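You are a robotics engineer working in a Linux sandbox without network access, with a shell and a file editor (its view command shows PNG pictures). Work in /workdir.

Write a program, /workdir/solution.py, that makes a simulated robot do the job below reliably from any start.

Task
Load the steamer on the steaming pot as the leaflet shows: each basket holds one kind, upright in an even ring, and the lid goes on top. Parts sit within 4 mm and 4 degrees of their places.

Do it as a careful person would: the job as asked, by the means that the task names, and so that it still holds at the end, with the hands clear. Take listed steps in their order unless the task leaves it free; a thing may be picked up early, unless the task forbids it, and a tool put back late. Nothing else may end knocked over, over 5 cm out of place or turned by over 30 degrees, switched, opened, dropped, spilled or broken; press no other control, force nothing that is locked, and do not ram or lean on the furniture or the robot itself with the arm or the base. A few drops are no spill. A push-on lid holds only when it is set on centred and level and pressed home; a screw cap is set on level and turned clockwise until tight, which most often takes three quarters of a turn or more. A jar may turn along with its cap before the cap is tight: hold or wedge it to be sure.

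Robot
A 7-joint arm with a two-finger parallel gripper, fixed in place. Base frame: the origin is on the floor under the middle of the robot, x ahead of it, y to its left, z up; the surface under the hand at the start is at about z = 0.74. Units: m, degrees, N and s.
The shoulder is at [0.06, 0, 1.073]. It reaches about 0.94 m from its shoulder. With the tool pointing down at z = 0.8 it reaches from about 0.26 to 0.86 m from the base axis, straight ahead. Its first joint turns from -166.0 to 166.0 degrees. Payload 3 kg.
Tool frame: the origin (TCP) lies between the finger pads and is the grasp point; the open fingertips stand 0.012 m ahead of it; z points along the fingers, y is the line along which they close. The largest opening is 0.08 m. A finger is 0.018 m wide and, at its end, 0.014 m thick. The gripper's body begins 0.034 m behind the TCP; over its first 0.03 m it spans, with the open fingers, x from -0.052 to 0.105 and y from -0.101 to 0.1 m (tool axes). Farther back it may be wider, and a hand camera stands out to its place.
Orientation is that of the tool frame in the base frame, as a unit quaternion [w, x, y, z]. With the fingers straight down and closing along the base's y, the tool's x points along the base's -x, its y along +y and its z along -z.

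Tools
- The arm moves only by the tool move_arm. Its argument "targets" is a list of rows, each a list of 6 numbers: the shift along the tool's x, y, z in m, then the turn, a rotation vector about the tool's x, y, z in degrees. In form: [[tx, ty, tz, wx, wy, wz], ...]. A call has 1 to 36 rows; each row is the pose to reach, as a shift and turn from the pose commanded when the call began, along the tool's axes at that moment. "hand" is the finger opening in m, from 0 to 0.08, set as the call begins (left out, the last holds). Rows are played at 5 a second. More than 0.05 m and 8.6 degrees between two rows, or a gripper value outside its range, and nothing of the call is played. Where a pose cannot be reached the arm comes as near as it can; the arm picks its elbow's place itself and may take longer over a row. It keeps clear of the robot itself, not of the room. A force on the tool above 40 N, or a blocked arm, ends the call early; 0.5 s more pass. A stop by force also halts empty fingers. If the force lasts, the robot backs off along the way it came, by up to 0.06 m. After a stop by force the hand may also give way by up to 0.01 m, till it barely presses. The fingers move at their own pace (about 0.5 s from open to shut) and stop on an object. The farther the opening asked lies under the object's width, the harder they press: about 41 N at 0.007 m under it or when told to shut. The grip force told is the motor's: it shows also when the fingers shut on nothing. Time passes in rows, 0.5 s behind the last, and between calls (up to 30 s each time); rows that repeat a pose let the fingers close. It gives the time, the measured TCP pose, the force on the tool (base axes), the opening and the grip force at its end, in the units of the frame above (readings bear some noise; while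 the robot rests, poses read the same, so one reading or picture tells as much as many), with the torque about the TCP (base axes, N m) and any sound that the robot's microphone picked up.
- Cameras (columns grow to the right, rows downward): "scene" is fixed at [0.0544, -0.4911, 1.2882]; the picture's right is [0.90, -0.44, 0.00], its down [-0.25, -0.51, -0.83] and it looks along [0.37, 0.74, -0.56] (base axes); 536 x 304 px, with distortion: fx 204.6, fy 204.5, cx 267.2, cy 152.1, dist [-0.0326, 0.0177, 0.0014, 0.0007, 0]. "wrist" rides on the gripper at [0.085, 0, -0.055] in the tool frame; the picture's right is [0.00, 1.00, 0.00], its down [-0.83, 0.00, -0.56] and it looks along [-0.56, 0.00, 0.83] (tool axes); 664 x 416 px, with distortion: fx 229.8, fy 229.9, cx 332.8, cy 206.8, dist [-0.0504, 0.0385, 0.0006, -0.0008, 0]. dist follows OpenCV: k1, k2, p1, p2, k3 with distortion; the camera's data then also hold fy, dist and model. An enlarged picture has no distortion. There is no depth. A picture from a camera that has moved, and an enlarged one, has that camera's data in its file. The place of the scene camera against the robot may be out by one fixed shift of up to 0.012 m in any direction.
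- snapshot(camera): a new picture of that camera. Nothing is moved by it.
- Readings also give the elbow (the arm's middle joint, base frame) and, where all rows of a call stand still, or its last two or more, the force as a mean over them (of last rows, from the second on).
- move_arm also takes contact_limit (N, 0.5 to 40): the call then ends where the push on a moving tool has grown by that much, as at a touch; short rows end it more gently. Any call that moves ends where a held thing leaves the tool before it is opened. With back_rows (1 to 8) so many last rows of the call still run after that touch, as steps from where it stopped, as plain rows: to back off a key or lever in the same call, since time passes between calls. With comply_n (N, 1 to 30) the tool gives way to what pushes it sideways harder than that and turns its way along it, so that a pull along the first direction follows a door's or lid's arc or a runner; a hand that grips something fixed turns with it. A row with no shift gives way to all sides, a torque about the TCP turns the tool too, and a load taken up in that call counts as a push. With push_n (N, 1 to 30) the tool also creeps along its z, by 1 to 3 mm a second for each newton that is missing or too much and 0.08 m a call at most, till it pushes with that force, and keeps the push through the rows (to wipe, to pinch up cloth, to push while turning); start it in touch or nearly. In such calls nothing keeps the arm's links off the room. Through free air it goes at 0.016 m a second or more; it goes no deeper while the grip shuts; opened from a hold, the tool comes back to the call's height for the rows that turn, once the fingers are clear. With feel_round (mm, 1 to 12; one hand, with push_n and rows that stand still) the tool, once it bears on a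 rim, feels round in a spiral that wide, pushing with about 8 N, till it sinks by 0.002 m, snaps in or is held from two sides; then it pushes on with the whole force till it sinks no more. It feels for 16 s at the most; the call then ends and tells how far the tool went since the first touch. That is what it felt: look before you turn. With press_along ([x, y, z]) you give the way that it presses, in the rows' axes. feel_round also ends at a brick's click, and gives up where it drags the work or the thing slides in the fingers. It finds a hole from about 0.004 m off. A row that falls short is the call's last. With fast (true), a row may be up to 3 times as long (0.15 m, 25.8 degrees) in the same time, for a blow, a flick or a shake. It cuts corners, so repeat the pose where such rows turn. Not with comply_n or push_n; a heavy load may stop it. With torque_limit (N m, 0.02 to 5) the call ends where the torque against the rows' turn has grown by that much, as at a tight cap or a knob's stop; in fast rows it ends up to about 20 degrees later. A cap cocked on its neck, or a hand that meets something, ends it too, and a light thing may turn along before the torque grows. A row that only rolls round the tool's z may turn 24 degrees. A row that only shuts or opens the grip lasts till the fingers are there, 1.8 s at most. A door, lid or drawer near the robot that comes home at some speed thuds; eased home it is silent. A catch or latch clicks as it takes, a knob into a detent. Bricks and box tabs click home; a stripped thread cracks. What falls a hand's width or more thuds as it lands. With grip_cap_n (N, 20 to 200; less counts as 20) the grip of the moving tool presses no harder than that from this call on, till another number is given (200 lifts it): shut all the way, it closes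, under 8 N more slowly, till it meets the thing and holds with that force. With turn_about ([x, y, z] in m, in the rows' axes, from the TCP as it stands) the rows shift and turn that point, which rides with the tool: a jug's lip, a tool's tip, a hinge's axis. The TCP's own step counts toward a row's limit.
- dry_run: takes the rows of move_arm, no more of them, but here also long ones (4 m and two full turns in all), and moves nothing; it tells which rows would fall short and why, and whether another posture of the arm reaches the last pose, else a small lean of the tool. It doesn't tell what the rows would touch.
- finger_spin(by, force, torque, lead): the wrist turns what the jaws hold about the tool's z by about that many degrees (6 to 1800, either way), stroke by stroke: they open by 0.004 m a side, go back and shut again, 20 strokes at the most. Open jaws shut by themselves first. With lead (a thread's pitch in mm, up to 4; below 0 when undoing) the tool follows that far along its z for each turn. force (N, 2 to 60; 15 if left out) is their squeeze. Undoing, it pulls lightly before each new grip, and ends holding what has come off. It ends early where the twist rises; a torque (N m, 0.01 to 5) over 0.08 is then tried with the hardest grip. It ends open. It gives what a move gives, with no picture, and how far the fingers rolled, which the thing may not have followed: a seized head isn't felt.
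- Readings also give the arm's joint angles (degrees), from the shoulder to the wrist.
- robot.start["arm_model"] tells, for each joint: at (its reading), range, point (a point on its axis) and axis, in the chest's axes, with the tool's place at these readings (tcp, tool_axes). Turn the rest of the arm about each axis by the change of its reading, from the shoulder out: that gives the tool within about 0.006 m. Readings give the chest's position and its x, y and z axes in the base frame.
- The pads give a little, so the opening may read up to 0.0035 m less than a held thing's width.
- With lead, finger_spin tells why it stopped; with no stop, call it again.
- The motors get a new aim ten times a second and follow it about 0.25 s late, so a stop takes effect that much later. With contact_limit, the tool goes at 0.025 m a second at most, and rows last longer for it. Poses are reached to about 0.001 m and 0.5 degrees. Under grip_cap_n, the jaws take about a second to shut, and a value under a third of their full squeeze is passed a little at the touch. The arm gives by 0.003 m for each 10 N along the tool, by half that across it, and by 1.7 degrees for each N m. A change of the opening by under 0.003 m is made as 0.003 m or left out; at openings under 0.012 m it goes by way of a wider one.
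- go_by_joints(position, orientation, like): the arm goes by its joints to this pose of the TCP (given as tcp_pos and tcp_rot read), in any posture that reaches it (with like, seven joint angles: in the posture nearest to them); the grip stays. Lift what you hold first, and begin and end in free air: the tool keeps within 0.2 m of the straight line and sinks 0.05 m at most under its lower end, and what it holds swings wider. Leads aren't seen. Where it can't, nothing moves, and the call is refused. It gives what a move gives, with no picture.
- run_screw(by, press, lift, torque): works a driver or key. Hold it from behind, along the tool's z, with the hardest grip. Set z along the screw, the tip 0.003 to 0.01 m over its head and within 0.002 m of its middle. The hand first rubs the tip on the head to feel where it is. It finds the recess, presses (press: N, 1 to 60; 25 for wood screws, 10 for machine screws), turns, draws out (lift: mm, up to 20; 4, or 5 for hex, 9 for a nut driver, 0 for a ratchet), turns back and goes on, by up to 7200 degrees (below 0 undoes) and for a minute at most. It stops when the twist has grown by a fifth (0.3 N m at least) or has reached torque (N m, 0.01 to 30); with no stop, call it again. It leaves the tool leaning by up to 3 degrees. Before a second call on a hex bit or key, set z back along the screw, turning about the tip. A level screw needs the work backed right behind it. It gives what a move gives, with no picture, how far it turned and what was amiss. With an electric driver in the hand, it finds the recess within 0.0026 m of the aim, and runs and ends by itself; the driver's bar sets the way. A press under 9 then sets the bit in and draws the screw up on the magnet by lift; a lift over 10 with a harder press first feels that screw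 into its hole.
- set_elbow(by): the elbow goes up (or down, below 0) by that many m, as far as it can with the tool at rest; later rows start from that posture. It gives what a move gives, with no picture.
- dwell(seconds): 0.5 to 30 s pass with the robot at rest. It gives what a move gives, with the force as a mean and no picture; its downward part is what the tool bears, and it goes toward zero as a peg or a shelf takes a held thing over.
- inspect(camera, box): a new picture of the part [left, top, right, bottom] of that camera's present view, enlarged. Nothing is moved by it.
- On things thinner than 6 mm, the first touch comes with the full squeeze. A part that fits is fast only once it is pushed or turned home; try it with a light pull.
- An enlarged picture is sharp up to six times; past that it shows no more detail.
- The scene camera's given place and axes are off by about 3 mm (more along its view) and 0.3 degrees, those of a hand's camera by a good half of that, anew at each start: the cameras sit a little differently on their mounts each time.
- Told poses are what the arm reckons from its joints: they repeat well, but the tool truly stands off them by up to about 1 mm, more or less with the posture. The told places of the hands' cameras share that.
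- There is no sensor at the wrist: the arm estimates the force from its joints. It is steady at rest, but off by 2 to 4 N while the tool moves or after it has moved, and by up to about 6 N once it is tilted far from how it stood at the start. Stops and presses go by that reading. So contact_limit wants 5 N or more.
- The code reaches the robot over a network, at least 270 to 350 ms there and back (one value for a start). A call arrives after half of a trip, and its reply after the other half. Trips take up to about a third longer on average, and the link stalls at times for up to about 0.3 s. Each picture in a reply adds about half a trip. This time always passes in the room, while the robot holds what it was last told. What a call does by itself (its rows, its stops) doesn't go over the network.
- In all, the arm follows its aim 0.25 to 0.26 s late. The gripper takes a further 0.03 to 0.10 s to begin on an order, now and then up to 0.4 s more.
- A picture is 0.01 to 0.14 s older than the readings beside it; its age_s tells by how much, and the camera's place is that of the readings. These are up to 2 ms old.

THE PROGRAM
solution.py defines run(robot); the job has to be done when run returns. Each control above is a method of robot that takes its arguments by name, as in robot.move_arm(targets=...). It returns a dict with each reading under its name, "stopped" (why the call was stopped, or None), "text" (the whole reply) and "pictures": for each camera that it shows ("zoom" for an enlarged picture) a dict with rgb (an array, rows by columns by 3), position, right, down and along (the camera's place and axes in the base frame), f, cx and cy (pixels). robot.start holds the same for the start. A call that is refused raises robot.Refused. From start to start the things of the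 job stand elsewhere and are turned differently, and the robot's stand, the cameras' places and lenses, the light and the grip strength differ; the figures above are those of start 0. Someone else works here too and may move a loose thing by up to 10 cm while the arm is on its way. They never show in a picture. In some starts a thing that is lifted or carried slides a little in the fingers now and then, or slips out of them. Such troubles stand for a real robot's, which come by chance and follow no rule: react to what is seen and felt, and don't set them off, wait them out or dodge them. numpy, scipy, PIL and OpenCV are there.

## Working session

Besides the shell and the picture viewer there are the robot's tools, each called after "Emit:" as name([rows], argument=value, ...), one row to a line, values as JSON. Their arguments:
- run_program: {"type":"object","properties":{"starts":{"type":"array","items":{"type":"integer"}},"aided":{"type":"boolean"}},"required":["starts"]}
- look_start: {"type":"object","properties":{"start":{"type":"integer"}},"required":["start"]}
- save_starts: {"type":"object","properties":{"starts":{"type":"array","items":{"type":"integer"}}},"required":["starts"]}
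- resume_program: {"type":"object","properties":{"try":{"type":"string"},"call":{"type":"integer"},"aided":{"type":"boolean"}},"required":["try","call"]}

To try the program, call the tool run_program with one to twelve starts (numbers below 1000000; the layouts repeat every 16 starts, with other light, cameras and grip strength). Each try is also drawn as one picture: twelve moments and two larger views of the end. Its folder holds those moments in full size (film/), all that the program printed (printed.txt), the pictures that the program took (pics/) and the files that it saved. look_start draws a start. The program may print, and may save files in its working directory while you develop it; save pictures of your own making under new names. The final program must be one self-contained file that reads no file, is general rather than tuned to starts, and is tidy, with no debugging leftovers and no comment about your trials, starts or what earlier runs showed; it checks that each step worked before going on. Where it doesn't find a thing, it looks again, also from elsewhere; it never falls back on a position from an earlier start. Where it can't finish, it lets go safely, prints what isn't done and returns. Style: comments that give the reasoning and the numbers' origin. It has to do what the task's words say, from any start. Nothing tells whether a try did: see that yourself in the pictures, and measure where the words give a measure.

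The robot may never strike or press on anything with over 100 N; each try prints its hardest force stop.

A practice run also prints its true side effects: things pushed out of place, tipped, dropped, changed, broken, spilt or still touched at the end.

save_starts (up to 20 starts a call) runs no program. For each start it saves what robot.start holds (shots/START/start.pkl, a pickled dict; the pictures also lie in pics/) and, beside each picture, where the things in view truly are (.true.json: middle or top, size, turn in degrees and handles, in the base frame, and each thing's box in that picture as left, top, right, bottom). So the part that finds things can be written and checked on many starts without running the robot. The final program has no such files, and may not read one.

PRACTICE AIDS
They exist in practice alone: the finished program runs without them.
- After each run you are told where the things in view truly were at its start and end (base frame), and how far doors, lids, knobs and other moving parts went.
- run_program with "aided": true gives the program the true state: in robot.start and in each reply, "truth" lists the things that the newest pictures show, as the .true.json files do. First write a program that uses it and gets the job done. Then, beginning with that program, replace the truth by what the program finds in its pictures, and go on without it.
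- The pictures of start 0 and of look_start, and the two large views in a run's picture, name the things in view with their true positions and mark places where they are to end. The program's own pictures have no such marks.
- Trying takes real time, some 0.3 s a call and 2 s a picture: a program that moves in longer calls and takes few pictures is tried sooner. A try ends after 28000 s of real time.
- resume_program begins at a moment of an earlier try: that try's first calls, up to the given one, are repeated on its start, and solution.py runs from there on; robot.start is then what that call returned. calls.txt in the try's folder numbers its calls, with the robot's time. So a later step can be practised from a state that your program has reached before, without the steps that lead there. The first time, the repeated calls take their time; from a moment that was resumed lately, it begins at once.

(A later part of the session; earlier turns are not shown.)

```bash
cd /workdir && cat src/p3_see.py
```

```text
# ---------------------------------------------------------------------------------------------
# Measuring parts in pictures
# ---------------------------------------------------------------------------------------------

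def log_colours(rgb):
    """(log brightness, log red/green, log blue/green); adding 8 keeps the grain of black quiet."""
    smooth = cv2.GaussianBlur(np.asarray(rgb, np.float32), (0, 0), 0.7) + 8
    logs = np.log(smooth)
    return np.dstack([np.log(smooth.mean(axis=2)), logs[..., 0] - logs[..., 1],
                      logs[..., 2] - logs[..., 1]])


def look_up(image, pixels):
    """Interpolated values at (column, row) places of any array shape; NaN outside the image."""
    flat = np.clip(pixels.reshape(-1, 2), -9, 9999).astype(np.float32)
    grid = np.pad(flat, ((0, -len(flat) % 1024), (0, 0))).reshape(-1, 1024, 2)
    values = cv2.remap(image, grid, None, cv2.INTER_LINEAR, borderValue=(np.nan,) * 3)
    return values.reshape(-1, *image.shape[2:])[:len(flat)].reshape(*pixels.shape[:-1],
                                                                    *image.shape[2:])


class Picture:
    """A picture of the wrist camera, with the place from which it was taken."""

    def __init__(self, data, pose):
        self.pose = pose
        self.colours = log_colours(data["rgb"])
        self.told_origin = np.array(data["position"], float)
        left, _, right = np.linalg.svd([data["right"], data["down"], data["along"]])
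        self.told_axes = left @ right
        self.origin, self.axes = self.told_origin, self.told_axes
        self.focal = np.array([data["f"], data.get("fy", data["f"])])
        self.centre = np.array([data["cx"], data["cy"]])
        self.lens = data.get("dist", np.zeros(5))

    def remount(self, mount):
        """Allow for the camera sitting off its told place: a shift and a turn in tool axes."""
        tool = axes_of(self.pose)
        self.origin = self.told_origin + tool @ mount[:3]
        self.axes = self.told_axes @ Rotation.from_rotvec(tool @ mount[3:]).as_matrix().T

    def project(self, points):
        local = (points - self.origin) @ self.axes.T
        flat = np.clip(local[..., :2] / np.maximum(local[..., 2:], 1e-4), -3, 3)
        k1, k2, p1, p2, k3 = self.lens
        x, y = flat[..., 0], flat[..., 1]
        r2 = np.minimum(x * x + y * y, 3.5)         # a little more than in the picture's corners
        gain = 1 + r2 * (k1 + r2 * (k2 + r2 * k3))
        bent = np.stack([x * gain + 2 * p1 * x * y + p2 * (r2 + 2 * x * x),
                         y * gain + 2 * p2 * x * y + p1 * (r2 + 2 * y * y)], axis=-1)
        return self.centre + self.focal * bent

    def sample(self, points):
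        return look_up(self.colours, self.project(points))

    def covered_by(self, hulls):
        """The pixels that convex bodies cover; each is given by points round it."""
        mask = np.zeros(self.colours.shape[:2], np.uint8)
        for points in hulls:
            cv2.fillConvexPoly(mask, cv2.convexHull(self.project(points).astype(np.int32)), 1)
        return mask

    def without(self, hulls, margin=0):
        """A copy that leaves out what these bodies cover, and so many pixels round it."""
        hidden = cv2.dilate(self.covered_by(hulls), np.ones((2 * margin + 1,) * 2))
        rest = copy.copy(self)
        rest.colours = np.where(hidden[..., None], np.float32(np.nan), self.colours)
        return rest


def edge_strength(colour, face, beyond):
    """Contrast from a face of that colour to what lies beyond.  Rims and buns face the light, so
    only a fall in brightness counts; but the leaflet is whiter still than a white bun."""
    change = np.nan_to_num(face - beyond)
    change[..., 0] = np.maximum(0.5 * change[..., 0], -0.3 * change[..., 0] * (colour is DOUGH))
    return np.linalg.norm(change, axis=-1) * colour.likeness(face)


def find_edges(picture, colour, starts, directions, length):
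    """Up to three edges along each line that runs out from a face of that colour.

    Gives their places, for the lines that have any; a line's best edge fills its unused slots.
    """
    if not len(starts):
        return np.zeros((0, 3, 3)), np.zeros(0, bool)
    along = np.arange(0, length, 0.25 * MM)
    points = starts[:, None] + along[:, None] * directions[:, None]
    seen = picture.sample(points)
    strength = edge_strength(colour, seen[:, :-5], seen[:, 5:])
    strength = cv2.GaussianBlur(strength, (5, 1), 1.0)
    peaks = np.where(strength == cv2.dilate(strength, np.ones((1, 7))), strength, 0)
    peaks[:, [0, -1]] = 0
    order = np.argsort(-peaks, axis=1)[:, :3]
    heights = np.take_along_axis(peaks, order, axis=1)
    # The grain alone gives strengths of up to 0.03.
    order = np.where(heights > np.maximum(0.04, 0.35 * heights[:, :1]), order, order[:, :1])
    found = heights[:, 0] > 0.04
    places = starts[:, None] + (along[order] + 0.625 * MM)[..., None] * directions[:, None]
    return places[found], found


def nearest(misfits):
    """For each line, the misfit of the edge that suits best."""
    return np.take_along_axis(misfits, np.abs(misfits).argmin(axis=1)[:, None], axis=1)[:, 0]


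class Silhouette:
    """The edges round a dumpling in one picture, on a plane that faces the camera."""
    LINES = 72
    NORMALS = heading(np.arange(0, 360, 3.0))[:, :2].T
    RING = heading(np.arange(0, 360, 10.0))[:, :2]

    def __init__(self, picture, guess):
        self.origin = picture.origin
        self.distance = np.linalg.norm(guess.middle - self.origin)
        self.sight = unit(guess.middle - self.origin)
        self.plane = np.array(across(self.sight))
        outward = heading(np.arange(self.LINES) * 360 / self.LINES)[:, :2] @ self.plane
        radius = guess.kind.radius
        outward = outward[np.isfinite(picture.sample(guess.middle + radius * outward)[:, 0])]
        self.lines = max(len(outward), self.LINES // 3)
        places, _ = find_edges(picture, guess.kind.colour, guess.middle + 0.25 * radius * outward,
                               outward, 1.1 * radius + 10 * MM)
        self.reach = self.flatten(places) @ self.NORMALS

    def flatten(self, points):
        rays = points - self.origin
        return rays @ self.plane.T * (self.distance / (rays @ self.sight))[..., None]

    def misfits(self, thing):
        """How far outside the dumpling's outline the edges lie."""
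        ring = self.RING @ across(thing.axis)
        gaps = []
        for piece in thing.kind.outline:
            points = thing.foot + piece[:, 1, None, None] * thing.axis + piece[:, 0, None, None] * ring
            outline = (self.flatten(points.reshape(-1, 3)) @ self.NORMALS).max(axis=0)
            gaps.append((self.reach - outline).max(axis=-1))
        return nearest(np.min(gaps, axis=0))


class Rim:
    """The edges along one circle of the pot, a basket or the lid in one picture."""
    LINES = 120

    def __init__(self, picture, guess, rim, width):
        self.picture, self.rim = picture, rim
        points, outward, normals = self.lines_of(picture, guess, rim, self.LINES)
        shown = np.isfinite(picture.sample(points)[:, 0])
        points, outward, normals = points[shown], outward[shown], normals[shown]
        self.lines = max(len(points), self.LINES // 5)
        places, found = find_edges(picture, guess.kind.colour, points - width * normals, normals,
                                   2 * width)
        self.rays = (places - picture.origin) @ picture.axes.T
        self.shortening = np.abs((outward * normals).sum(axis=1))[found, None]

    @staticmethod
    def lines_of(picture, thing, rim, count):
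        """Points of the circle, and the directions off its face as the camera sees them."""
        radius, height, side = rim
        points, outward = thing.circle(radius, height, count)
        normals = unit(np.cross(np.cross(thing.axis, outward), points - picture.origin))
        return points, outward, side * normals * np.sign((normals * outward).sum(axis=1))[:, None]

    def misfits(self, thing):
        """How far outside the circle the edges lie, square to the line of sight."""
        radius, height, _ = self.rim
        rays = self.rays @ self.picture.axes
        start = self.picture.origin - thing.at(height)
        hits = start - rays * ((start @ thing.axis) / (rays @ thing.axis))[..., None]
        return nearest((np.linalg.norm(hits, axis=-1) - radius) * self.shortening)


def fit(edge_sets, guess, prior, scale):
    """The pose that suits the edges and the prior misfits best, and its cost."""
    def residuals(change):
        thing = guess.nudged(change)
        return np.concatenate([edges.misfits(thing) for edges in edge_sets]), prior(thing)

    change, cost = least_squares(residuals, np.zeros(5), scale)
    return guess.nudged(change), cost


def agreement(edge_sets, thing):
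    """The share of lines with an edge within 1 mm of where the part has it, in the worst view."""
    return min((np.abs(edges.misfits(thing)) < 1 * MM).sum() / edges.lines for edges in edge_sets)


def near(guess, spans, tip):
    """Prior misfits for a pose within about that leeway and that many degrees of a guess."""
    measure = np.linalg.inv(spans)
    return lambda thing: np.r_[(thing.middle - guess.middle) @ measure,
                               (thing.axis - guess.axis) / np.radians(tip)]


def fit_dumpling(pictures, guess, prior):
    """Follow a dumpling from a guess that is out by up to half its radius."""
    thing = guess
    for scale in (3 * MM, 1.2 * MM, 0.5 * MM):
        edge_sets = [Silhouette(picture, thing) for picture in pictures]
        thing, _ = fit(edge_sets, thing, prior, scale)
    return thing, agreement(edge_sets, thing)


def centred(pictures, guess, spans):
    """The guess, shifted within that leeway to where the dumpling's colour ends all round it."""
    kind = guess.kind

    def score(shares):
        middles, total = guess.middle + shares @ spans, 0.0
        for picture in pictures:
            out = kind.radius * Silhouette.RING[::2] @ across(unit(guess.middle - picture.origin))
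            outside = picture.sample(middles[:, None] + 1.4 * out)
            strength = [edge_strength(kind.colour, picture.sample(middles[:, None] + share * out), outside)
                        for share in (0.55, 0.8)]
            total = total + np.minimum(strength, 0.3).mean(axis=(0, 2))
        return total

    return guess.moved(search(score, np.zeros(3), np.ones(3), rounds=2) @ spans)


def wrong_way_up(pictures, thing):
    """The open dumpling's outline is nearly the same both ways up, but its filling shows on top."""
    if thing.kind is not YELLOW:
        return 0.0
    wrong = 0.0
    for picture in pictures:
        facing = unit(picture.origin - thing.middle) @ thing.axis
        height, colour = (28 * MM, FILLING) if facing > 0 else (0.0, YELLOW.colour)
        like = colour.likeness(picture.sample(thing.circle(6 * MM, height, 12)[0])).mean()
        wrong += np.clip(2 * abs(facing), 0, 1) * (1 - like)
    return wrong


def find_dumpling(pictures, guess, ground_under):
    """A dumpling's pose in two or more pictures, whichever way it lies.

    A bun's outline changes little as it tips, even end over end, but its middle rises by up to
    10 mm; so it is held to rest on the ground.  ground_under(point) gives that ground's least
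    and greatest height.
    """
    kind = guess.kind

    def posed(middle, axis):
        return Thing(kind, middle - 0.45 * kind.height * axis, axis)

    def gap(thing):
        return thing.lowest - np.clip(thing.lowest, ground[0] - 1 * MM, ground[1] + 1 * MM)

    def resting_near(start, tip):
        prior = near(start, leeway(10, 10, 10), tip)
        return lambda thing: np.r_[prior(thing), gap(thing) / (0.3 * MM)]

    def cost(thing, scale):
        misfits = np.concatenate([edges.misfits(thing) for edges in edge_sets])
        return (np.log1p((misfits / scale) ** 2).sum() / max(len(misfits), 1)
                + 0.5 * wrong_way_up(pictures, thing))

    afloat = centred(pictures, posed(guess.middle, UP), leeway(18, 18, 10))
    afloat, agreed_afloat = fit_dumpling(pictures, afloat, near(afloat, leeway(10, 10, 10), 0.3))
    ground = ground_under(afloat.middle)
    edge_sets = [Silhouette(picture, afloat) for picture in pictures]

    heights, turns = spread_points(200, 2).T
    axes = heading(180 * turns) * np.sqrt(1 - heights ** 2)[:, None] + heights[:, None] * UP
    trials = [posed(afloat.middle, axis) for axis in [UP, *axes]]
    standing, *trials = [trial.moved(-gap(trial) * UP) for trial in trials]
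    starts = []
    for trial in sorted(trials, key=lambda thing: cost(thing, 1.5 * MM)):
        if len(starts) < 6 and all(angle_between(trial.axis, s.axis) > 35 for s in starts):
            starts.append(trial)
    fits = [fit(edge_sets, start, resting_near(start, 60), 0.7 * MM)[0] for start in starts]
    best = min(fits, key=lambda thing: cost(thing, 0.5 * MM))
    standing, _ = fit(edge_sets, standing, resting_near(standing, 0.3), 0.5 * MM)
    if best.tilt < UPRIGHT or cost(standing, 0.5 * MM) < cost(best, 0.5 * MM) + 0.05:
        best, agreed = standing, agreement(edge_sets, standing)
    else:
        best, agreed = fit_dumpling(pictures, best, resting_near(best, 60))
    # One that has fallen onto others does not touch the ground.
    return (afloat, agreed_afloat) if agreed_afloat > agreed + 0.3 else (best, agreed)


def find_round(pictures, guess, spans, tip):
    """The pose of the pot, a basket or the lid, within that leeway and that tip of a guess."""
    kind = guess.kind
    lines = [(picture, *Rim.lines_of(picture, guess, rim, 40))
             for picture in pictures for rim in kind.rims]
    tips = np.array(across(guess.axis))

    def score(changes):
        # The same small motions as in nudged, for all trials at once.
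        turns = np.cross(guess.axis, changes[:, 3:] @ tips)[:, None]
        total = 0.0
        for picture, points, _, normals in lines:
            moved = points + changes[:, None, :3] @ spans + np.cross(turns, points - guess.middle)
            strength = edge_strength(kind.colour, picture.sample(moved - 1.5 * MM * normals),
                                     picture.sample(moved + 1.5 * MM * normals))
            total = total + np.minimum(strength, 0.25).mean(axis=1)
        return total

    # An edge shows within 1.5 mm, so a wide leeway needs a trial for each such square.
    count = max(2500, int(4 * np.linalg.norm(np.cross(*spans[:2])) / (1.5 * MM) ** 2))
    change = search(score, np.zeros(5), [1, 1, 1, *np.radians([tip, tip])], count)
    thing = guess.nudged(np.r_[change[:3] @ spans, change[3:]])
    for width, scale in ((4 * MM, 1 * MM), (2.5 * MM, 0.4 * MM)):
        edge_sets = [Rim(picture, thing, rim, width) for picture in pictures for rim in kind.rims]
        thing, _ = fit(edge_sets, thing, near(guess, spans / 4, tip / 4), scale)
    return thing, agreement(edge_sets, thing)


def slat_direction(pictures, basket):
    """The bearing of a basket's slats (either way along them), and how plainly they show."""
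    grid = np.mgrid[-56:57, -56:57].reshape(2, -1).T * MM
    grid = grid[np.linalg.norm(grid, axis=1) < 56 * MM]
    level = unit(np.eye(3)[:2] - basket.axis[:2, None] * basket.axis)
    points = basket.at(BASKET_FLOOR) + grid @ level
    views = []
    for picture in pictures:
        rays = picture.origin - points
        at_rim = points + rays * ((BASKET.height - BASKET_FLOOR) / (rays @ basket.axis))[:, None]
        brightness = picture.sample(points)[:, 0]
        seen = np.isfinite(brightness) & (
            np.linalg.norm(at_rim - basket.at(BASKET.height), axis=1) < BASKET_INNER - 3 * MM)
        if seen.any():
            views.append((grid[seen], brightness[seen] - brightness[seen].mean()))

    def stripes(turns):
        waves = 2j * np.pi / SLAT_PITCH * heading(turns[:, 0] + 90)[:, :2].T
        return sum((np.abs(shade @ np.exp(where @ waves)) + np.abs(shade @ np.exp(2 * where @ waves)))
                   / len(grid) for where, shade in views) + 0 * turns[:, 0]

    turn = search(stripes, [0.0], [90.0], count=64, rounds=3)
    return turn[0], stripes(turn[None])[0] / len(pictures)


def handle_direction(pictures, pot):
    """The bearing of the pot's handle bars: each is a U whose legs stand out square to it."""
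    legs = [(side * HANDLE_HALF_LENGTH, out) for side in (-1, 1) for out in mm(88, 91, 94, 97)]
    legs = np.array(legs + [(-x, -y) for x, y in legs])

    def on_steel(turns):
        along, out = heading(turns), heading(turns + 90)
        points = pot.at(HANDLE_HEIGHT) + legs[:, :1] * along + legs[:, 1:] * out
        total = 0.0
        for picture in pictures:
            for side in (-1, 1):        # the bars are 6.5 mm thick
                strength = edge_strength(STEEL, picture.sample(points + side * 2.2 * MM * along),
                                         picture.sample(points + side * 4.4 * MM * along))
                total = total + np.minimum(strength, 0.3).mean(axis=1)
        return total

    return search(on_steel, [0.0], [90.0], count=512, rounds=2)[0]


def calibrate(pictures, pot):
    """The camera's error on its mount and the pot's place, from views of its rim from all sides.

    The mount is out by about 1.7 mm and 0.17 degrees, and the table is within about 2 mm of its
    told height.  The edges of one picture share the arm's own error, so the priors weigh more
    than these spreads alone would make them.
    """
    mount = np.zeros(6)
    for picture in pictures:
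        picture.remount(mount)
    edge_sets = [Rim(picture, find_round([picture], pot, leeway(15, 15, 4), 0.2)[0], POT.rims[0], 3 * MM)
                 for picture in pictures]

    def residuals(x):
        for picture in pictures:
            picture.remount(x[3:])
        thing = pot.moved(x[:3])
        prior = np.r_[(thing.foot[2] - TABLE_HEIGHT) / (2 * MM), x[3:6] / (1.7 * MM),
                      x[6:] / np.radians(0.17)]
        return np.concatenate([edges.misfits(thing) for edges in edge_sets]), 3 * prior

    x = np.zeros(9)
    for scale in (3 * MM, 0.6 * MM):
        x, _ = least_squares(residuals, x, scale, rounds=25)
    residuals(x)
    return x[3:], pot.moved(x[:3]), agreement(edge_sets, pot.moved(x[:3]))
```

```bash
cd /workdir && cat src/p4_scene.py
```

```text
# ---------------------------------------------------------------------------------------------
# The table and what stands on it
# ---------------------------------------------------------------------------------------------

# Maps of the table have cells of 4 mm and cover all that the arm can reach in front and beside it.
CELL = 4 * MM
MAP_CORNER = np.array([-0.3, -1.1, 0.0])
MAP = MAP_CORNER + CELL * np.dstack([*np.mgrid[:350, :550], np.zeros((350, 550))])
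MAP_REACH = np.linalg.norm((MAP - SHOULDER)[..., :2], axis=-1)
NEARBY = CELL * np.dstack([*np.mgrid[-22:23, -22:23], np.zeros((45, 45))])      # a small map

# Exposures are evened out so that the table has this log brightness.  The slate is that much
# darker, and a white bun as much brighter.
TABLE_SHADE, SLATE_SHADE = 4.85, 0.45

TABLE_EDGE = 0.03           # the table's blue side makes its outline up to this much too wide
FAR = 0.08                  # things farther off than this are of no concern to the hand

# The leaflet on its stand, measured in pictures.
LEAFLET_WIDTH, LEAFLET_TOP, LEAFLET_LEAN = 0.43, 0.27, 29.0


def on_map(image, points):
    """A map's values under the points."""
    cells = (points[..., :2] - MAP_CORNER[:2]) / CELL
    return np.nan_to_num(look_up(image.astype(np.float32), cells[..., ::-1]))


def disc(radius, hole=-1.0):
    reach = int(radius / CELL)
    distance = CELL * np.hypot(*np.mgrid[-reach:reach + 1, -reach:reach + 1])
    return ((distance <= radius) & (distance > hole)).astype(np.float32)


def inside(mask, margin):
    return cv2.erode(mask, disc(margin).astype(np.uint8)) > 0


def mean_over(image, kernel):
    return cv2.filter2D(image.astype(np.float32), -1, kernel / kernel.sum())


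def peaks(score, least, spacing):
    """The cells where a map is best within that spacing, with their scores, the best first."""
    score, found = score.copy(), []
    while score.max() > least:
        cell = np.unravel_index(score.argmax(), score.shape)
        found.append((cell, score[cell]))
        cv2.circle(score, (int(cell[1]), int(cell[0])), int(spacing / CELL), 0, -1)
    return found


def largest_patch(mask):
    """The cells of a mask's largest connected patch, once specks and threads are taken off."""
    mask = cv2.morphologyEx(mask.astype(np.uint8), cv2.MORPH_OPEN, np.ones((3, 3)))
    count, labels, sizes, _ = cv2.connectedComponentsWithStats(mask)
    if count < 2:
        raise Setback("the table or the slate is not in the pictures")
    return np.argwhere(labels == 1 + sizes[1:, cv2.CC_STAT_AREA].argmax())


def table_pixels(picture):
    """The table is the largest blue thing in view."""
    colours = picture.colours[np.isfinite(picture.colours[..., 0])]
    blueness = colours[:, 2] - colours[:, 1]
    return colours[blueness > max(0.2, 0.65 * np.percentile(blueness, 95))]


def dumpling_likeness(kind, seen):
    """Seen from above, half of an open dumpling is filling, so its wrapper counts for more."""
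    return kind.colour.likeness(seen) * (1.6 if kind is YELLOW else 1)


def likeness_on_table(kind, seen):
    """The slate and the floor have a white bun's hue, but only the bun is brighter than the table."""
    bright = np.nan_to_num(np.clip((seen[..., 0] - TABLE_SHADE) / 0.25, 0, 1))
    return dumpling_likeness(kind, seen) * (bright if kind is WHITE else 1)


def dumplings_in(basket, kind, pictures):
    """Roughly where dumplings of that kind lie in a basket.  Each one found is left out of the
    pictures before the next is looked for."""
    within = np.linalg.norm(NEARBY, axis=-1) < BASKET_INNER - 0.5 * kind.radius
    found = []
    for _ in range(dict(LAYERS)[kind]):
        filled = within * np.mean([mean_over(dumpling_likeness(kind, picture.sample(
            basket.at(BASKET_FLOOR + 0.02) + NEARBY)), disc(kind.radius)) for picture in pictures], axis=0)
        for cell, _ in peaks(filled, 0.4, 1.0):
            guess = Thing(kind, basket.at(BASKET_FLOOR) + NEARBY[cell], UP)
            found.append(centred(pictures, guess, leeway(16, 16, 2)))
            pictures = [picture.without([found[-1].hull(2 * MM)]) for picture in pictures]
    return found


@dataclass
class Slab:
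    """An upright box: its middle, its bearing and its half sizes."""
    middle: np.ndarray
    turn: float
    half: np.ndarray

    def excess(self, points):
        return np.abs((points - self.middle) @ self.axes.T) - self.half

    @property
    def axes(self):
        return np.array([heading(self.turn), heading(self.turn + 90), UP])

    def distance(self, points):
        return beyond(*np.moveaxis(self.excess(points), -1, 0))

    def hull(self, margin=0.0):
        signs = np.array(list(itertools.product((-1, 1), repeat=3)))
        return self.middle + signs * (self.half + margin) @ self.axes


@dataclass
class Leaflet:
    """The middle of the leaflet's lower edge, and the bearing in which a reader faces it."""
    foot: np.ndarray
    facing: float

    def distance(self, points):
        right, back, up = np.moveaxis(
            (points - self.foot) @ np.array([heading(self.facing - 90), heading(self.facing), UP]).T, -1, 0)
        lean = np.radians(LEAFLET_LEAN)
        return beyond(up * np.sin(lean) - back * np.cos(lean), np.abs(right) - LEAFLET_WIDTH / 2,
                      np.maximum(up - LEAFLET_TOP, back - 0.25))

    def hull(self, margin=0.0):
        top = LEAFLET_TOP * (UP + np.tan(np.radians(LEAFLET_LEAN)) * heading(self.facing))
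        return np.array([self.foot + side * (LEAFLET_WIDTH / 2 + margin) * heading(self.facing - 90) + corner
                         for side in (-1, 1)
                         for corner in (-margin * heading(self.facing), top + margin * UP, top * [1, 1, 0])])


@dataclass
class Clutter:
    """Things of unknown shape: at each height, a map of the level distance to the nearest."""
    heights: np.ndarray
    gaps: np.ndarray

    def distance(self, points):
        cells = np.rint((points - MAP_CORNER)[..., :2] / CELL).astype(int)
        rows, columns = np.moveaxis(cells.clip(0, np.subtract(MAP.shape[:2], 1)), -1, 0)
        over = np.maximum(points[..., 2:] - self.heights, 0)
        return np.sqrt((self.gaps[rows, columns] ** 2 + over ** 2).min(axis=-1)) - 5 * MM


class Survey:
    """Finds things in a sweep of pictures from above, by laying each picture onto level maps."""

    def __init__(self, pictures, height):
        self.height = height
        self.pictures = [picture for picture in pictures if len(table_pixels(picture)) > 8000]
        if not self.pictures:
            raise Setback("the table is not in the pictures")
        for picture in self.pictures:
            picture.colours[..., 0] += TABLE_SHADE - np.median(table_pixels(picture)[:, 0])
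        views = self.views(0.0)
        self.open_table = np.max([TABLE.likeness(seen) for seen, _ in views], axis=0)
        outline = cv2.convexHull(largest_patch(self.open_table > 0.5)[:, ::-1].astype(np.int32))
        self.table = cv2.fillConvexPoly(np.zeros(MAP.shape[:2], np.uint8), outline, 1)

    def views(self, above):
        """Each picture's colours on a level plane, and a weight that favours steep views."""
        plane = MAP + (self.height + above) * UP
        views = []
        for picture in self.pictures:
            seen = picture.sample(plane)
            steep = unit(picture.origin - plane)[..., 2] ** 4
            views.append((seen, np.where(np.isfinite(seen[..., 0]), steep, 0)))
        return views

    @staticmethod
    def slate_in(seen):
        dark = np.clip((TABLE_SHADE + 0.05 - seen[..., 0]) / 0.15, 0, 1)
        return SLATE.likeness(seen) * np.nan_to_num(dark)

    def slate(self):
        views = self.views(SLATE_THICKNESS)
        share = (sum(self.slate_in(seen) * weight for seen, weight in views)
                 / (sum(weight for _, weight in views) + 0.01))
        cells = largest_patch(cv2.erode(self.table, np.ones((5, 5))) * share > 0.5)
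        middle, size, turn = cv2.minAreaRect(cells.astype(np.float32))
        return Slab(MAP_CORNER + np.r_[np.multiply(middle, CELL), self.height], turn,
                    np.r_[np.multiply(size, CELL) / 2, SLATE_THICKNESS])

    def spots(self, above, likeness, radius, least):
        """Places where a disc has some colour, with the table or the slate and no more of that
        colour round it."""
        ring = disc(radius + 22 * MM, radius + 8 * MM)
        total, weights = 0.0, 0.03
        for seen, weight in self.views(above):
            slate = self.slate_in(seen)
            like = likeness(seen) * (1 - slate)
            ground = (mean_over(TABLE.likeness(seen) + slate, ring)
                      / np.maximum(mean_over(weight > 0, ring), 0.5))
            alone = np.clip(ground / 0.55, 0, 1) * np.clip(1.3 - 2.5 * mean_over(like, ring), 0, 1)
            weight = cv2.erode(weight, disc(0.7 * radius).astype(np.uint8))
            total = total + weight * np.minimum(mean_over(like, disc(radius)), 1) * alone
            weights = weights + weight
        score = cv2.erode(self.table, np.ones((5, 5))) * (MAP_REACH < 0.88 + radius) * total / weights
        return [(MAP[cell] + self.height * UP, value)
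                for cell, value in peaks(score, least, min(2.4 * radius, radius + 60 * MM))]

    def dumplings(self, kind, slate):
        return [Thing(kind, foot + SLATE_THICKNESS * UP * (slate.distance(foot) <= 0), UP, score=score)
                for foot, score in self.spots(0.02, partial(likeness_on_table, kind), kind.radius, 0.2)]

    def bamboo(self):
        """The baskets and the lid; only a basket shows slats."""
        things = []
        for foot, score in self.spots(0.035, BAMBOO.likeness, BASKET.radius, 0.5):
            stripes = max(slat_direction([picture], Thing(BASKET, foot, UP))[1]
                          for picture in sorted(self.pictures, key=lambda p: apart(p.origin, foot))[:5])
            things.append(Thing(BASKET if stripes > 0.05 else LID, foot, UP, score=score))
        return things

    def pot(self, bamboo):
        """The steel disc of the pot's size that stands with the baskets, if there is one."""
        for foot, _ in self.spots(0.045, STEEL.likeness, POT.radius, 0.4):
            if any(0.15 < apart(foot, thing.foot) < 0.4 for thing in bamboo):
                return Thing(POT, foot, UP)
        return None

    def leaflet(self, pot):
        """The leaflet stands behind the pot; the table shows before its foot and past its ends."""
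        half = LEAFLET_WIDTH / 2
        marks = [(side, sign * depth, -sign) for side in np.linspace(-0.9, 0.9, 10) * half
                 for depth in mm(3, 10, 25) for sign in (-1, 1)]
        marks += [(side * (half + sign * depth), 0.008, 2 * sign) for side in (-1, 1)
                  for depth in mm(4, 12, 30) for sign in (-1, 1)]
        right, back, sign = np.array(marks).T

        def feet(trials):
            return pot.foot + trials[:, 1:2] * heading(trials[:, 0]) + trials[:, 2:] * heading(trials[:, 0] - 90)

        def score(trials):
            points = (feet(trials)[:, None] + back[:, None] * heading(trials[:, :1])
                      + right[:, None] * heading(trials[:, :1] - 90))
            return on_map(self.open_table, points) @ sign

        best = search(score, [azimuth(pot.foot), 0.22, 0.0], [50, 0.12, 0.2], count=6000)
        return Leaflet(feet(best[None])[0], best[0])

    def clutter(self, known):
        """Whatever else stands on the table: a column reaches as high as no picture shows the
        table, or a known thing, through it."""
        hulls = [thing.hull(15 * MM) for thing in known]
        clear = [np.float32(picture.covered_by(hulls) | cv2.erode(
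            np.uint8(TABLE.likeness(picture.colours) > 0.3), np.ones((3, 3)))) for picture in self.pictures]
        filled, gaps = inside(self.table, TABLE_EDGE + 0.015), []
        heights = self.height + np.arange(1, 21) * 8 * MM
        for height in heights:
            for picture, mask in zip(self.pictures, clear):
                if filled.any():
                    filled[filled] = ~(look_up(mask, picture.project(MAP[filled] + height * UP)) > 0.5)
            gaps.append(cv2.distanceTransform(np.uint8(~filled), cv2.DIST_L2, 5).clip(0, 1 / CELL))
        return Clutter(heights, CELL * np.dstack(gaps))


class Scene:
    """What is known to stand on the table, and how much room it leaves."""

    def __init__(self):
        self.height = TABLE_HEIGHT
        self.table = self.slate = self.leaflet = self.clutter = None
        self.stack = []         # the pot and what has been set on it for good
        self.loaded = []        # the dumplings in the top basket
        self.loose = []

    def remove(self, thing):
        self.loose = [other for other in self.loose if other is not thing]
        self.loaded = [other for other in self.loaded if other is not thing]

    def still_loose(self, kind):
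        """How many dumplings of that kind have yet to go into a basket."""
        later = DUMPLINGS.index(kind) + 2 - len(self.stack)
        return 0 if later < 0 else dict(LAYERS)[kind] - (0 if later else len(self.loaded))

    def shift_steamer(self, shift, turn=0.0):
        for thing in self.stack + self.loaded:
            thing.foot, thing.turn = thing.foot + shift * [1, 1, 0], thing.turn + turn

    def handles(self):
        pot = self.stack[0]
        return Slab(pot.at(HANDLE_HEIGHT), pot.turn, mm(26, 107, 8))

    def room(self, points, without=None):
        """How far each point lies from all but the ground and the one thing left out."""
        middle = points.reshape(-1, 3).mean(axis=0)
        spread = np.linalg.norm(points - middle, axis=-1).max()
        things = [thing for thing in self.stack + self.loaded + self.loose if thing is not without
                  and np.linalg.norm(thing.middle - middle) < spread + 1.2 * thing.kind.radius + FAR]
        things += [self.clutter, self.leaflet, self.handles()]
        return np.min([thing.distance(points) for thing in things], axis=0).clip(max=FAR)

    def above_ground(self, points):
        """Height over the table or the slate, whose edges are known to about 3 mm."""
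        on_slate = self.slate.excess(points)[..., :2].max(axis=-1) < 3 * MM
        return points[..., 2] - self.height - SLATE_THICKNESS * on_slate

    def ground_under(self, middle):
        """The least and the greatest height of a dumpling's lowest point.  With its middle past
        the slate's edge, it tips till it touches the table."""
        for thing in self.loose + self.stack[-1:]:
            if thing.kind is BASKET and apart(middle, thing.foot) < BASKET_INNER:
                return thing.foot[2] + BASKET_FLOOR + np.zeros(2)
        past = self.slate.excess(middle)[:2].max()
        return self.height + SLATE_THICKNESS * (past < mm(-7, 7))

    def singled_out(self, pictures, piece):
        """The pictures without what stands before a dumpling, and without others of its kind."""
        others = [thing for thing in self.stack + self.loaded + self.loose
                  if thing.kind is not piece.kind
                  or np.linalg.norm(thing.middle - piece.middle) > piece.kind.radius]
        hulls = [(thing, hull) for thing in others for hull in thing.convex_pieces()
                 if apart(thing.foot, piece.foot) < 0.2]
        return [picture.without([
            hull for thing, hull in hulls if thing.kind is piece.kind
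            or (hull[:, 2].max() > piece.middle[2]
                and (hull.mean(axis=0) - piece.middle)[:2] @ (picture.origin - piece.middle)[:2] > 0)], 2)
            for picture in pictures]

    def note_neighbours(self, piece, pictures):
        """Add the unknown dumplings that close pictures show within the fingers' reach of a piece:
        someone may have put one there since the survey."""
        known = [thing.hull(6 * MM) for thing in [self.leaflet, self.handles(), *self.stack, *self.loose]
                 if thing.distance(piece.middle) < 0.1]
        within = ((np.linalg.norm(NEARBY, axis=-1) < 0.07)
                  * on_map(inside(self.table, TABLE_EDGE), piece.middle + NEARBY))
        views = []
        for picture in pictures:
            seen = picture.without(known).sample(piece.middle + NEARBY)
            shade = picture.colours[..., 0] + SLATE_SHADE * (SLATE.likeness(picture.colours) > 0.5)
            views.append(seen + [TABLE_SHADE - np.nanmedian(shade), 0, 0])
        for kind in DUMPLINGS:
            like = np.max([likeness_on_table(kind, seen) for seen in views], axis=0)
            filled = within * mean_over(like, disc(kind.radius))
            self.loose += [Thing(kind, np.r_[piece.middle[:2], piece.lowest] + NEARBY[cell], UP, score=0)
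                           for cell, _ in peaks(filled, 0.4, 0.04)]

    def share_seen(self, eye, thing):
        """How much of a dumpling's outline no other thing hides from an eye."""
        sight = unit(eye - thing.middle)
        outline = replace(thing, foot=thing.middle, axis=sight).circle(0.8 * thing.kind.radius, 0, 10)[0]
        rays = outline[:, None] + unit(eye - outline)[:, None] * np.arange(0.005, 0.1, 0.004)[:, None]
        return (self.room(rays, without=thing) > 0).all(axis=1).mean()

    def free_spots(self, start):
        """Level places in easy reach where a dumpling has room all round, with what speaks against
        each: little room, and a long way from the start."""
        points = MAP + self.height * UP
        fit = (inside(self.table, 0.07) & (MAP_REACH > 0.38) & (MAP_REACH < 0.7)
               & (np.abs(self.slate.excess(points)[..., :2].max(axis=-1)) > 0.035)
               & (np.linalg.norm(points - self.stack[0].foot, axis=-1) > 0.21))
        points[..., 2] -= self.above_ground(points)
        room = np.zeros(fit.shape)
        room[fit] = self.room(points[fit] + 0.015 * UP)
        merit = (room > 0.04) * (10 + room / 0.02 - np.linalg.norm(points - start, axis=-1) / 0.15)
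        return [(points[cell], merit.max() - value) for cell, value in peaks(merit, 0.0, 0.04)[:20]]
```

```bash
cd /workdir && sed -n 1,400p src/p5_job.py
```

```text
# ---------------------------------------------------------------------------------------------
# Moving among the things, and looking at them
# ---------------------------------------------------------------------------------------------

# The hand comes and goes straight along its fingers for this far.  That also lifts what it holds
# over any part that someone may have put in the way.
APPROACH = 0.065
HOVER = 0.03                # a basket or the lid is measured this far over its seat
CREDIBLE = 0.4              # share of a part's edges that must suit a pose; a true one gets 0.6 to 1
SURVEY_HEIGHT = 1.12        # of the TCP: a hand's width over the leaflet and the finished steamer


def way_in(pose):
    """A working pose, and two more on the straight way to it."""
    return [backed(pose, share * APPROACH) for share in (0, 0.4, 1)]


class Camera:
    """Takes the wrist camera's pictures and knows its colour cast and its error on its mount."""

    def __init__(self, arm):
        self.arm = arm
        data, tool = arm.robot.start["pictures"]["wrist"], axes_of(arm.pose)
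        self.place = (data["position"] - arm.pose[:3]) @ tool
        self.axes = np.array([data["right"], data["down"], data["along"]]) @ tool
        self.focal, self.centre = data["f"], np.array([data["cx"], data["cy"]])
        self.corner = np.array(np.shape(data["rgb"])[1::-1]) - 1
        self.cast = np.zeros(3, np.float32)
        self.mount = np.zeros(6)

    def eye(self, pose):
        return pose[:3] + axes_of(pose) @ self.place

    def pose_to_see(self, point, distance, yaw, pitch, lower):
        """The pose that shows a point from that distance, so many degrees under the middle row."""
        tool = axes_of(make_pose(point, yaw, pitch))
        sight = heading(lower)[:2] @ self.axes[[2, 1]]
        return make_pose(point - tool @ (distance * sight + self.place), yaw, pitch)

    def picture(self, data):
        """A picture without the fingers and the gripper's front."""
        # The camera's place tells where the arm has settled since its last reading.
        tool = np.array([data["right"], data["down"], data["along"]]).T @ self.axes
        self.arm.pose = pose_from(data["position"] - tool @ self.place, tool, self.arm.pose[3])
        picture = Picture(data, self.arm.pose)
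        picture.remount(self.mount)
        picture.colours -= self.cast
        # The fingers are taken 2 mm farther in, where they squeeze what they hold out of shape.
        return picture.without([picture.pose[:3] + piece[piece[:, 2] > -45 * MM] @ axes_of(picture.pose).T
                                for piece in hand_pieces(self.arm.opening - 4 * MM)[:5]], 7)

    def snapshot(self):
        return self.picture(self.arm.robot.snapshot(camera="wrist")["pictures"]["wrist"])

    def zoom(self, thing, margin=0.02):
        """An enlarged picture of a thing and that margin round it."""
        pose = self.arm.pose
        local = (thing.hull(margin) - self.eye(pose)) @ axes_of(pose) @ self.axes.T
        pixels = self.centre + self.focal * local[:, :2] / np.maximum(local[:, 2:], 0.01)
        first = np.clip(pixels.min(axis=0), 0, self.corner - 60)
        last = np.clip(pixels.max(axis=0), first + 60, self.corner)
        box = [int(value) for value in (*first, *last)]
        return self.picture(self.arm.robot.inspect(camera="wrist", box=box)["pictures"]["zoom"])

    def balance(self, pictures):
        """Take the colour cast out of these pictures and all later ones."""
        table = np.vstack([table_pixels(picture) for picture in pictures])
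        if not len(table):
            raise Setback("the table is not in the pictures")
        change = np.r_[0.0, np.median(table[:, 1:], axis=0) - TABLE_HUE].astype(np.float32)
        self.cast += change
        for picture in pictures:
            picture.colours -= change


class Worker:
    """The arm, its camera and what it knows of the table."""

    def __init__(self, robot):
        self.arm = Arm(robot)
        self.camera = Camera(self.arm)
        self.scene = Scene()
        self.held = None        # the part in the hand, in tool axes
        self.source = None      # the pose at which it was taken
        self.surveys = 0
        self.overview = []      # the last survey's pictures
        self.false_alarms = []  # places where a close look did not find what the survey showed

    # -- planning ------------------------------------------------------------------------------

    def room(self, poses, points, without=None):
        """The least room of points that ride with the tool.  The ground's height is known far
        better than the places of things, so a millimetre over it counts as four."""
        poses = np.atleast_2d(poses)
        points = poses[:, None, :3] + points @ axes_of(poses).transpose(0, 2, 1)
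        return min(self.scene.room(points, without).min(), 4 * self.scene.above_ground(points).min())

    def arm_fits(self, pose):
        """Whether the joints allow a pose with the forearm clear of everything."""
        balls = self.arm.posture(pose)
        return balls is not None and self.scene.room(balls).min() > FOREARM_RADIUS + 12 * MM

    def cheapest(self, options, trouble):
        """Of (cost, pose, ...) options, the best once the slow trouble(pose, ...) is added."""
        best, lowest = None, np.inf
        for cost, *option in sorted(options, key=lambda option: option[0]):
            if cost >= lowest:
                break
            cost += trouble(*option)
            if cost < lowest:
                best, lowest = option, cost
        return best

    def tightness(self, pose, points, without=None, least=3 * MM, plenty=15 * MM):
        """What speaks against working at a pose: 0 with plenty of room, 3 with the least."""
        way = way_in(pose)
        room = self.room(pose, points, without)
        if room >= least:
            room = self.room(way, points, without)
        if room < least or not (self.arm_fits(way[0]) and self.arm_fits(way[-1])):
            return np.inf
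        return 3 * max(plenty - room, 0) / (plenty - least)

    def turning(self, yaw):
        """A small cost, so that the wrist does not turn more than it has to."""
        return abs(yaw - self.arm.pose[3]) / 300

    def still_held(self):
        """A dumpling's light grip can read as none, so then the camera has the last word."""
        if self.arm.squeeze > 0.6 or self.held.kind not in DUMPLINGS:
            return self.arm.squeeze > 0.6
        piece = out_of_tool(self.held, self.arm.pose)
        seen = self.camera.zoom(piece).sample(piece.circle(0.4 * piece.kind.radius, piece.kind.waist, 12)[0])
        return piece.kind.colour.likeness(seen).mean() > 0.2

    def move(self, *poses, **options):
        """A move that has to arrive, and with the held part."""
        why = self.arm.follow(poses, **options)
        if self.held and not self.still_held():
            name, self.held = self.held.kind.name, None
            self.arm.hand(max(self.arm.opening + 8 * MM, 0.02))
            raise Setback(f"the {name} slipped out of the fingers")
        if why:
            raise Setback(f"the arm stopped: {why}")

    def travel(self, goal):
        """Go to a pose in free air: straight if that way is clear, else over the things."""
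        start = self.arm.pose
        points = hand_points(self.arm.opening)
        if self.held:
            points = np.vstack([points, self.held.hull()])
        needed = min(0.02, 0.8 * self.room([start, goal], points))
        routes = [[start, goal]]
        for height in np.arange(max(start[2], goal[2]), SURVEY_HEIGHT + 0.08, 0.03):
            over = [make_pose([*pose[:2], height], pose[3]) for pose in (start, goal)]
            way = over[:1] + subdivide(over, 0.05, 45)
            # Close to the base, the hand has to go outward before it can rise.
            routes += [[start, *map(within_reach, via), goal] for via in (way, [start, *way, goal])]
        for route in routes:
            path = subdivide(route, 0.015, 8.0) or [goal]
            if self.room(path, points) >= needed and all(map(self.arm_fits, path[1:])):
                self.move(*route[1:])
                self.arm.raise_elbow()
                return
        raise Setback("there is no clear way for the hand")

    # -- looking -------------------------------------------------------------------------------

    def sweep(self, azimuths, radius, yaw):
        """Pictures from above, with the TCP that far out and the hand turned that far from the arm."""
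        pictures = []
        for angle in sorted(azimuths, reverse=azimuth(self.arm.pose) > np.mean(azimuths)):
            # At a pitch of 22 the fingers leave free all that lies straight under the camera.
            self.arm.swing(within_reach(make_pose(
                SHOULDER * [1, 1, 0] + radius * heading(angle) + SURVEY_HEIGHT * UP, angle + yaw, 22)))
            pictures.append(self.camera.snapshot())
        return pictures

    def rise(self):
        """Take the hand up to where it clears everything."""
        pose = self.arm.pose
        self.move(*map(within_reach, subdivide(
            [pose, make_pose([*pose[:2], SURVEY_HEIGHT], pose[3])], 0.05, 45)))

    def look_over_table(self):
        """Take pictures of the whole table, each time from other places."""
        offset = wrap(11.0 * self.surveys, 30.0)
        self.surveys += 1
        self.rise()
        self.arm.hand(0.015)        # nearly shut fingers hide the least
        pictures = self.sweep(np.arange(-90, 91, 30) + offset, 0.56, 0)
        self.camera.balance(pictures)
        # With the hand turned round, the camera stands over the far half of the table.
        angles = [azimuth(picture.pose) for picture in pictures if len(table_pixels(picture)) > 40000]
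        if angles:
            pictures += self.sweep(np.arange(min(angles), max(angles) + 15, 25), 0.6, 180)
        self.overview = pictures
        self.arm.hand(0.06)

    def seek(self, thing, spans, tip):
        """The pot, a basket or the lid where the last survey shows it, within that leeway and that
        tip of a guess; if it does not show, the guess.  Chance edges agree to 0.1 at most."""
        pictures = sorted(self.overview, key=lambda picture: apart(picture.origin, thing.foot))[:3]
        found, agreed = find_round(pictures, thing, spans, tip)
        return found if agreed > 0.25 else replace(thing)

    def likeliest(self, things):
        """Things by how plainly they showed; those that a close look did not bear out come last."""
        return sorted(things, key=lambda thing: -thing.score + 0.3 * sum(
            apart(thing.foot, place) < 0.015 for place in self.false_alarms))

    def survey(self):
        """Look over the whole table and note all that is on it."""
        scene, moved = self.scene, False
        self.look_over_table()
        if len(scene.stack) > 1:        # someone may have moved the steamer, by up to 10 cm
            top = scene.stack[-1]
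            shift = self.seek(top, leeway(105, 105, 4), 1).foot - top.foot
            moved = apart(shift, np.zeros(2)) > 8 * MM
            scene.shift_steamer(shift * moved)
        built = [thing.hull(3 * MM) for thing in scene.stack if len(scene.stack) > 1]
        survey = Survey([picture.without(built) for picture in self.overview], scene.height)
        scene.table, scene.slate, bamboo = survey.table, survey.slate(), survey.bamboo()
        open_pot = survey.pot(bamboo) if len(scene.stack) < 2 else None
        if open_pot:
            scene.stack = [open_pot]
        elif not scene.stack:
            raise Setback("the pot is not in the pictures")
        scene.leaflet = scene.leaflet or survey.leaflet(scene.stack[0])
        scene.loose = [thing for thing in bamboo if apart(thing.foot, scene.stack[0].foot) > 0.12]
        large = [scene.leaflet, *scene.stack, *scene.loose]
        for kind in DUMPLINGS:
            pieces = [piece for piece in survey.dumplings(kind, scene.slate)
                      if min(thing.distance(piece.middle) for thing in large) > 0.4 * kind.radius]
            # Paper and glints score up to 0.45: such a spot counts only if dumplings are lacking.
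            scene.loose += [piece for rank, piece in enumerate(self.likeliest(pieces))
                            if piece.score > 0.45 or rank < scene.still_loose(kind)]
        scene.clutter = survey.clutter([scene.slate, scene.leaflet, *scene.stack, *scene.loose])
        if open_pot:
            self.measure_pot()
        elif moved:
            self.measure_steamer()

    def measure_steamer(self):
        """Take the place and the turn of the whole steamer from its top basket."""
        top = self.scene.stack[-1]
        found = replace(top)
        turn = slat_direction(self.measure(found), found)[0]
        self.scene.shift_steamer(found.foot - top.foot, wrap(turn - top.turn, 180))

    def measure_pot(self):
        """See the pot from all round; that also shows how the camera sits on its mount."""
        scene, pot = self.scene, self.scene.stack[0]
        pictures = []
        for turn, distance, pitch in ((190, 0.2, 0), (180, 0.3, 25), (100, 0.2, 0), (10, 0.2, 0),
                                      (0, 0.3, 30), (-80, 0.2, 0)):
            self.travel(within_reach(self.camera.pose_to_see(
                pot.at(POT.height), distance, azimuth(pot.foot) + turn, pitch, -8)))
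            pictures.append(self.camera.zoom(pot, 0.03))
        mount, found, agreed = calibrate(pictures, pot)
        if agreed < 0.6:
            raise Setback("the pot's rim does not show clearly")
        self.camera.mount = mount
        # The bars' bearing is taken toward the right of one who reads the leaflet.
        right = scene.leaflet.facing - 90
        found.turn = right + wrap(handle_direction(pictures, found) - right, 180)
        scene.stack, scene.height = [found], found.foot[2]

    def unavailable(self, thing, why):
        self.false_alarms.append(thing.foot)
        return Unavailable(f"the {thing.kind.name} {why}")

    def two_views(self, thing):
        """Enlarged pictures of a thing from two sides."""
        small = thing.kind in DUMPLINGS
        # (distance, pitch, degrees under the picture's middle), the best first.  A dumpling's
        # outline tells most from the side; a basket has to be seen down to its floor.
        # The last ones, with the hand leaning away from the base, are for things at full reach.
        views = (((0.175, 0, 10), (0.175, 20, 10), (0.23, 0, 0), (0.23, 25, 5), (0.3, 20, 0),
                  (0.22, -15, 5), (0.2, 30, -20), (0.28, -20, 0)) if small
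                 else ((0.25, 20, -6), (0.25, 5, 0), (0.32, 20, -6), (0.3, -10, 0), (0.28, 35, -20)))
        target = thing.middle if small else thing.at(thing.kind.rims[0][1])
        points = hand_points(self.arm.opening)

        def trouble(pose):
            if not self.arm_fits(pose) or self.room(pose, points) < 0.02:
                return np.inf
            return 6 * (1 - self.scene.share_seen(self.camera.eye(pose), thing)) if small else 0.0

        pictures = []
        for _ in range(2):
            options = []
            for rank, (distance, pitch, lower) in enumerate(views):
                for yaw in yaws_at(target, self.arm.pose[3], 15):
                    pose = self.camera.pose_to_see(target, distance, yaw, pitch, lower)
                    # Lines of sight 55 (35) degrees apart fix the depth as well as the rest.
                    narrow = sum(max((55 if small else 35) - angle_between(
                        unit(self.camera.eye(pose) - target), unit(other.origin - target)), 0)
                        for other in pictures)
                    options.append((0.4 * rank + self.turning(yaw) + narrow / 12, pose))
            best = self.cheapest(options, trouble)
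            if not best:
                raise self.unavailable(thing, "cannot be seen from close by")
            self.travel(best[0])
            pictures.append(self.camera.zoom(thing, 0.025))
        return pictures

    def fit_lying(self, pictures, piece):
        """Take a dumpling's pose from the pictures, if they bear it out; gives how well they do."""
        found, agreed = find_dumpling(self.scene.singled_out(pictures, piece), piece,
                                      self.scene.ground_under)
        if agreed > CREDIBLE:
            piece.foot, piece.axis = found.foot, found.axis
        return agreed

    def measure(self, thing):
        """Measure a thing from close by; gives the pictures."""
        pictures = self.two_views(thing)
        if thing.kind in DUMPLINGS:
            agreed = self.fit_lying(pictures, thing)
        else:
            on_table = thing.foot[2] < self.scene.height + 0.01
            found, agreed = (find_round(pictures, thing, leeway(35, 35, 3), 1) if on_table
                             else find_round(pictures, thing, leeway(12, 12, 8), 7))
            if agreed > CREDIBLE:
                # What shows within 1.5 degrees of level rests on something level.
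                rim = thing.kind.rims[0][1]
                thing.axis = found.axis if found.tilt > 1.5 else UP
                thing.foot = found.at(rim) - rim * thing.axis
        if agreed <= CREDIBLE:
            raise self.unavailable(thing, "is not where it was")
        return pictures

    def confirm(self, thing):
        """A last look on the way in: someone may have moved the thing since it was measured."""
        if thing.kind not in DUMPLINGS:
            picture = self.camera.zoom(thing)
            if self.held:
                picture = picture.without([out_of_tool(self.held, picture.pose).hull(3 * MM)])
            found, agreed = find_round([picture], thing, leeway(4, 4, 2), 1)
        elif self.scene.share_seen(self.camera.eye(self.arm.pose), thing) > 0.6:
            found, agreed = fit_dumpling(self.scene.singled_out([self.camera.zoom(thing)], thing),
                                         thing, near(thing, leeway(1, 1, 0.5), 2))
        else:
            return
        if agreed < CREDIBLE or apart(found.middle, thing.middle) > 4 * MM:
            raise Setback(f"the {thing.kind.name} is not where it was")

    def look_at_held(self):
        """See where the part now lies in the hand.  One picture tells little along its line of
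        sight, so the part is taken to lie as it was gripped unless that does not suit the picture."""
        pictures = [self.camera.zoom(out_of_tool(self.held, self.arm.pose))]
        pose, axes = self.arm.pose, axes_of(self.arm.pose)
        guess = out_of_tool(self.held, pose)
        if guess.kind is BASKET:
            # Closing on the curved wall swivels a basket about the grip; its slats show how far.
            swivel = wrap(slat_direction(pictures, guess)[0] - guess.turn, 180)
            guess = out_of_tool(self.held, pose + [0, 0, 0, swivel, 0, 0])
        if guess.kind in DUMPLINGS:
            pictures = self.scene.singled_out(pictures, guess)
            found, agreed = fit_dumpling(pictures, guess, near(guess, leeway(0.1, 0.1, 0.3, axes), 1))
        else:
            found, agreed = find_round(pictures, guess, leeway(1.5, 1, 4, axes), 2.5)
        if agreed < 0.7:
            slid = leeway(3, 1, 14, axes)
            other, better = (fit_dumpling(pictures, centred(pictures, guess, slid), near(guess, slid / 4, 1))
                             if guess.kind in DUMPLINGS else find_round(pictures, guess, slid, 10))
            if better > agreed + 0.15:
                found, agreed = other, better
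        if agreed < CREDIBLE:
            raise Setback(f"the {guess.kind.name} does not show in the hand")
        if found.kind is BASKET:
            found.turn = slat_direction(pictures, found)[0]
        self.held = into_tool(found, pose)
        return found

    # -- gripping ------------------------------------------------------------------------------

    def close_on(self, thing):
        """A dumpling is pressed by about 1 N for each mm, and the jaws' own play is half a mm:
        where the grip comes out too light, close again, tighter."""
        kind, grip = thing.kind, 0.0
        if kind in DUMPLINGS:
            grip = kind.grip + thing.width(axes_of(self.arm.pose)[:, 1]) - 2 * kind.radius
        for tighter in mm(0, 1, 2, 3.5):
            self.arm.hand(max(grip - tighter, 0.0))
            for _ in range(3):
                self.arm.settle()
                # While the motor still brakes, its force reads far more than a dumpling gets.
                if kind not in DUMPLINGS or self.arm.squeeze < 6:
                    break
            if self.arm.squeeze > 1.2:
                return
            self.arm.hand(max(grip + 7 * MM, 0.02))
        raise Setback(f"the fingers missed the {kind.name}")

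    def take(self, thing, grip, opening):
        """Come in along the fingers, looking again on the way, close on the thing and lift it."""
        arm = self.arm
        arm.hand(opening)
```

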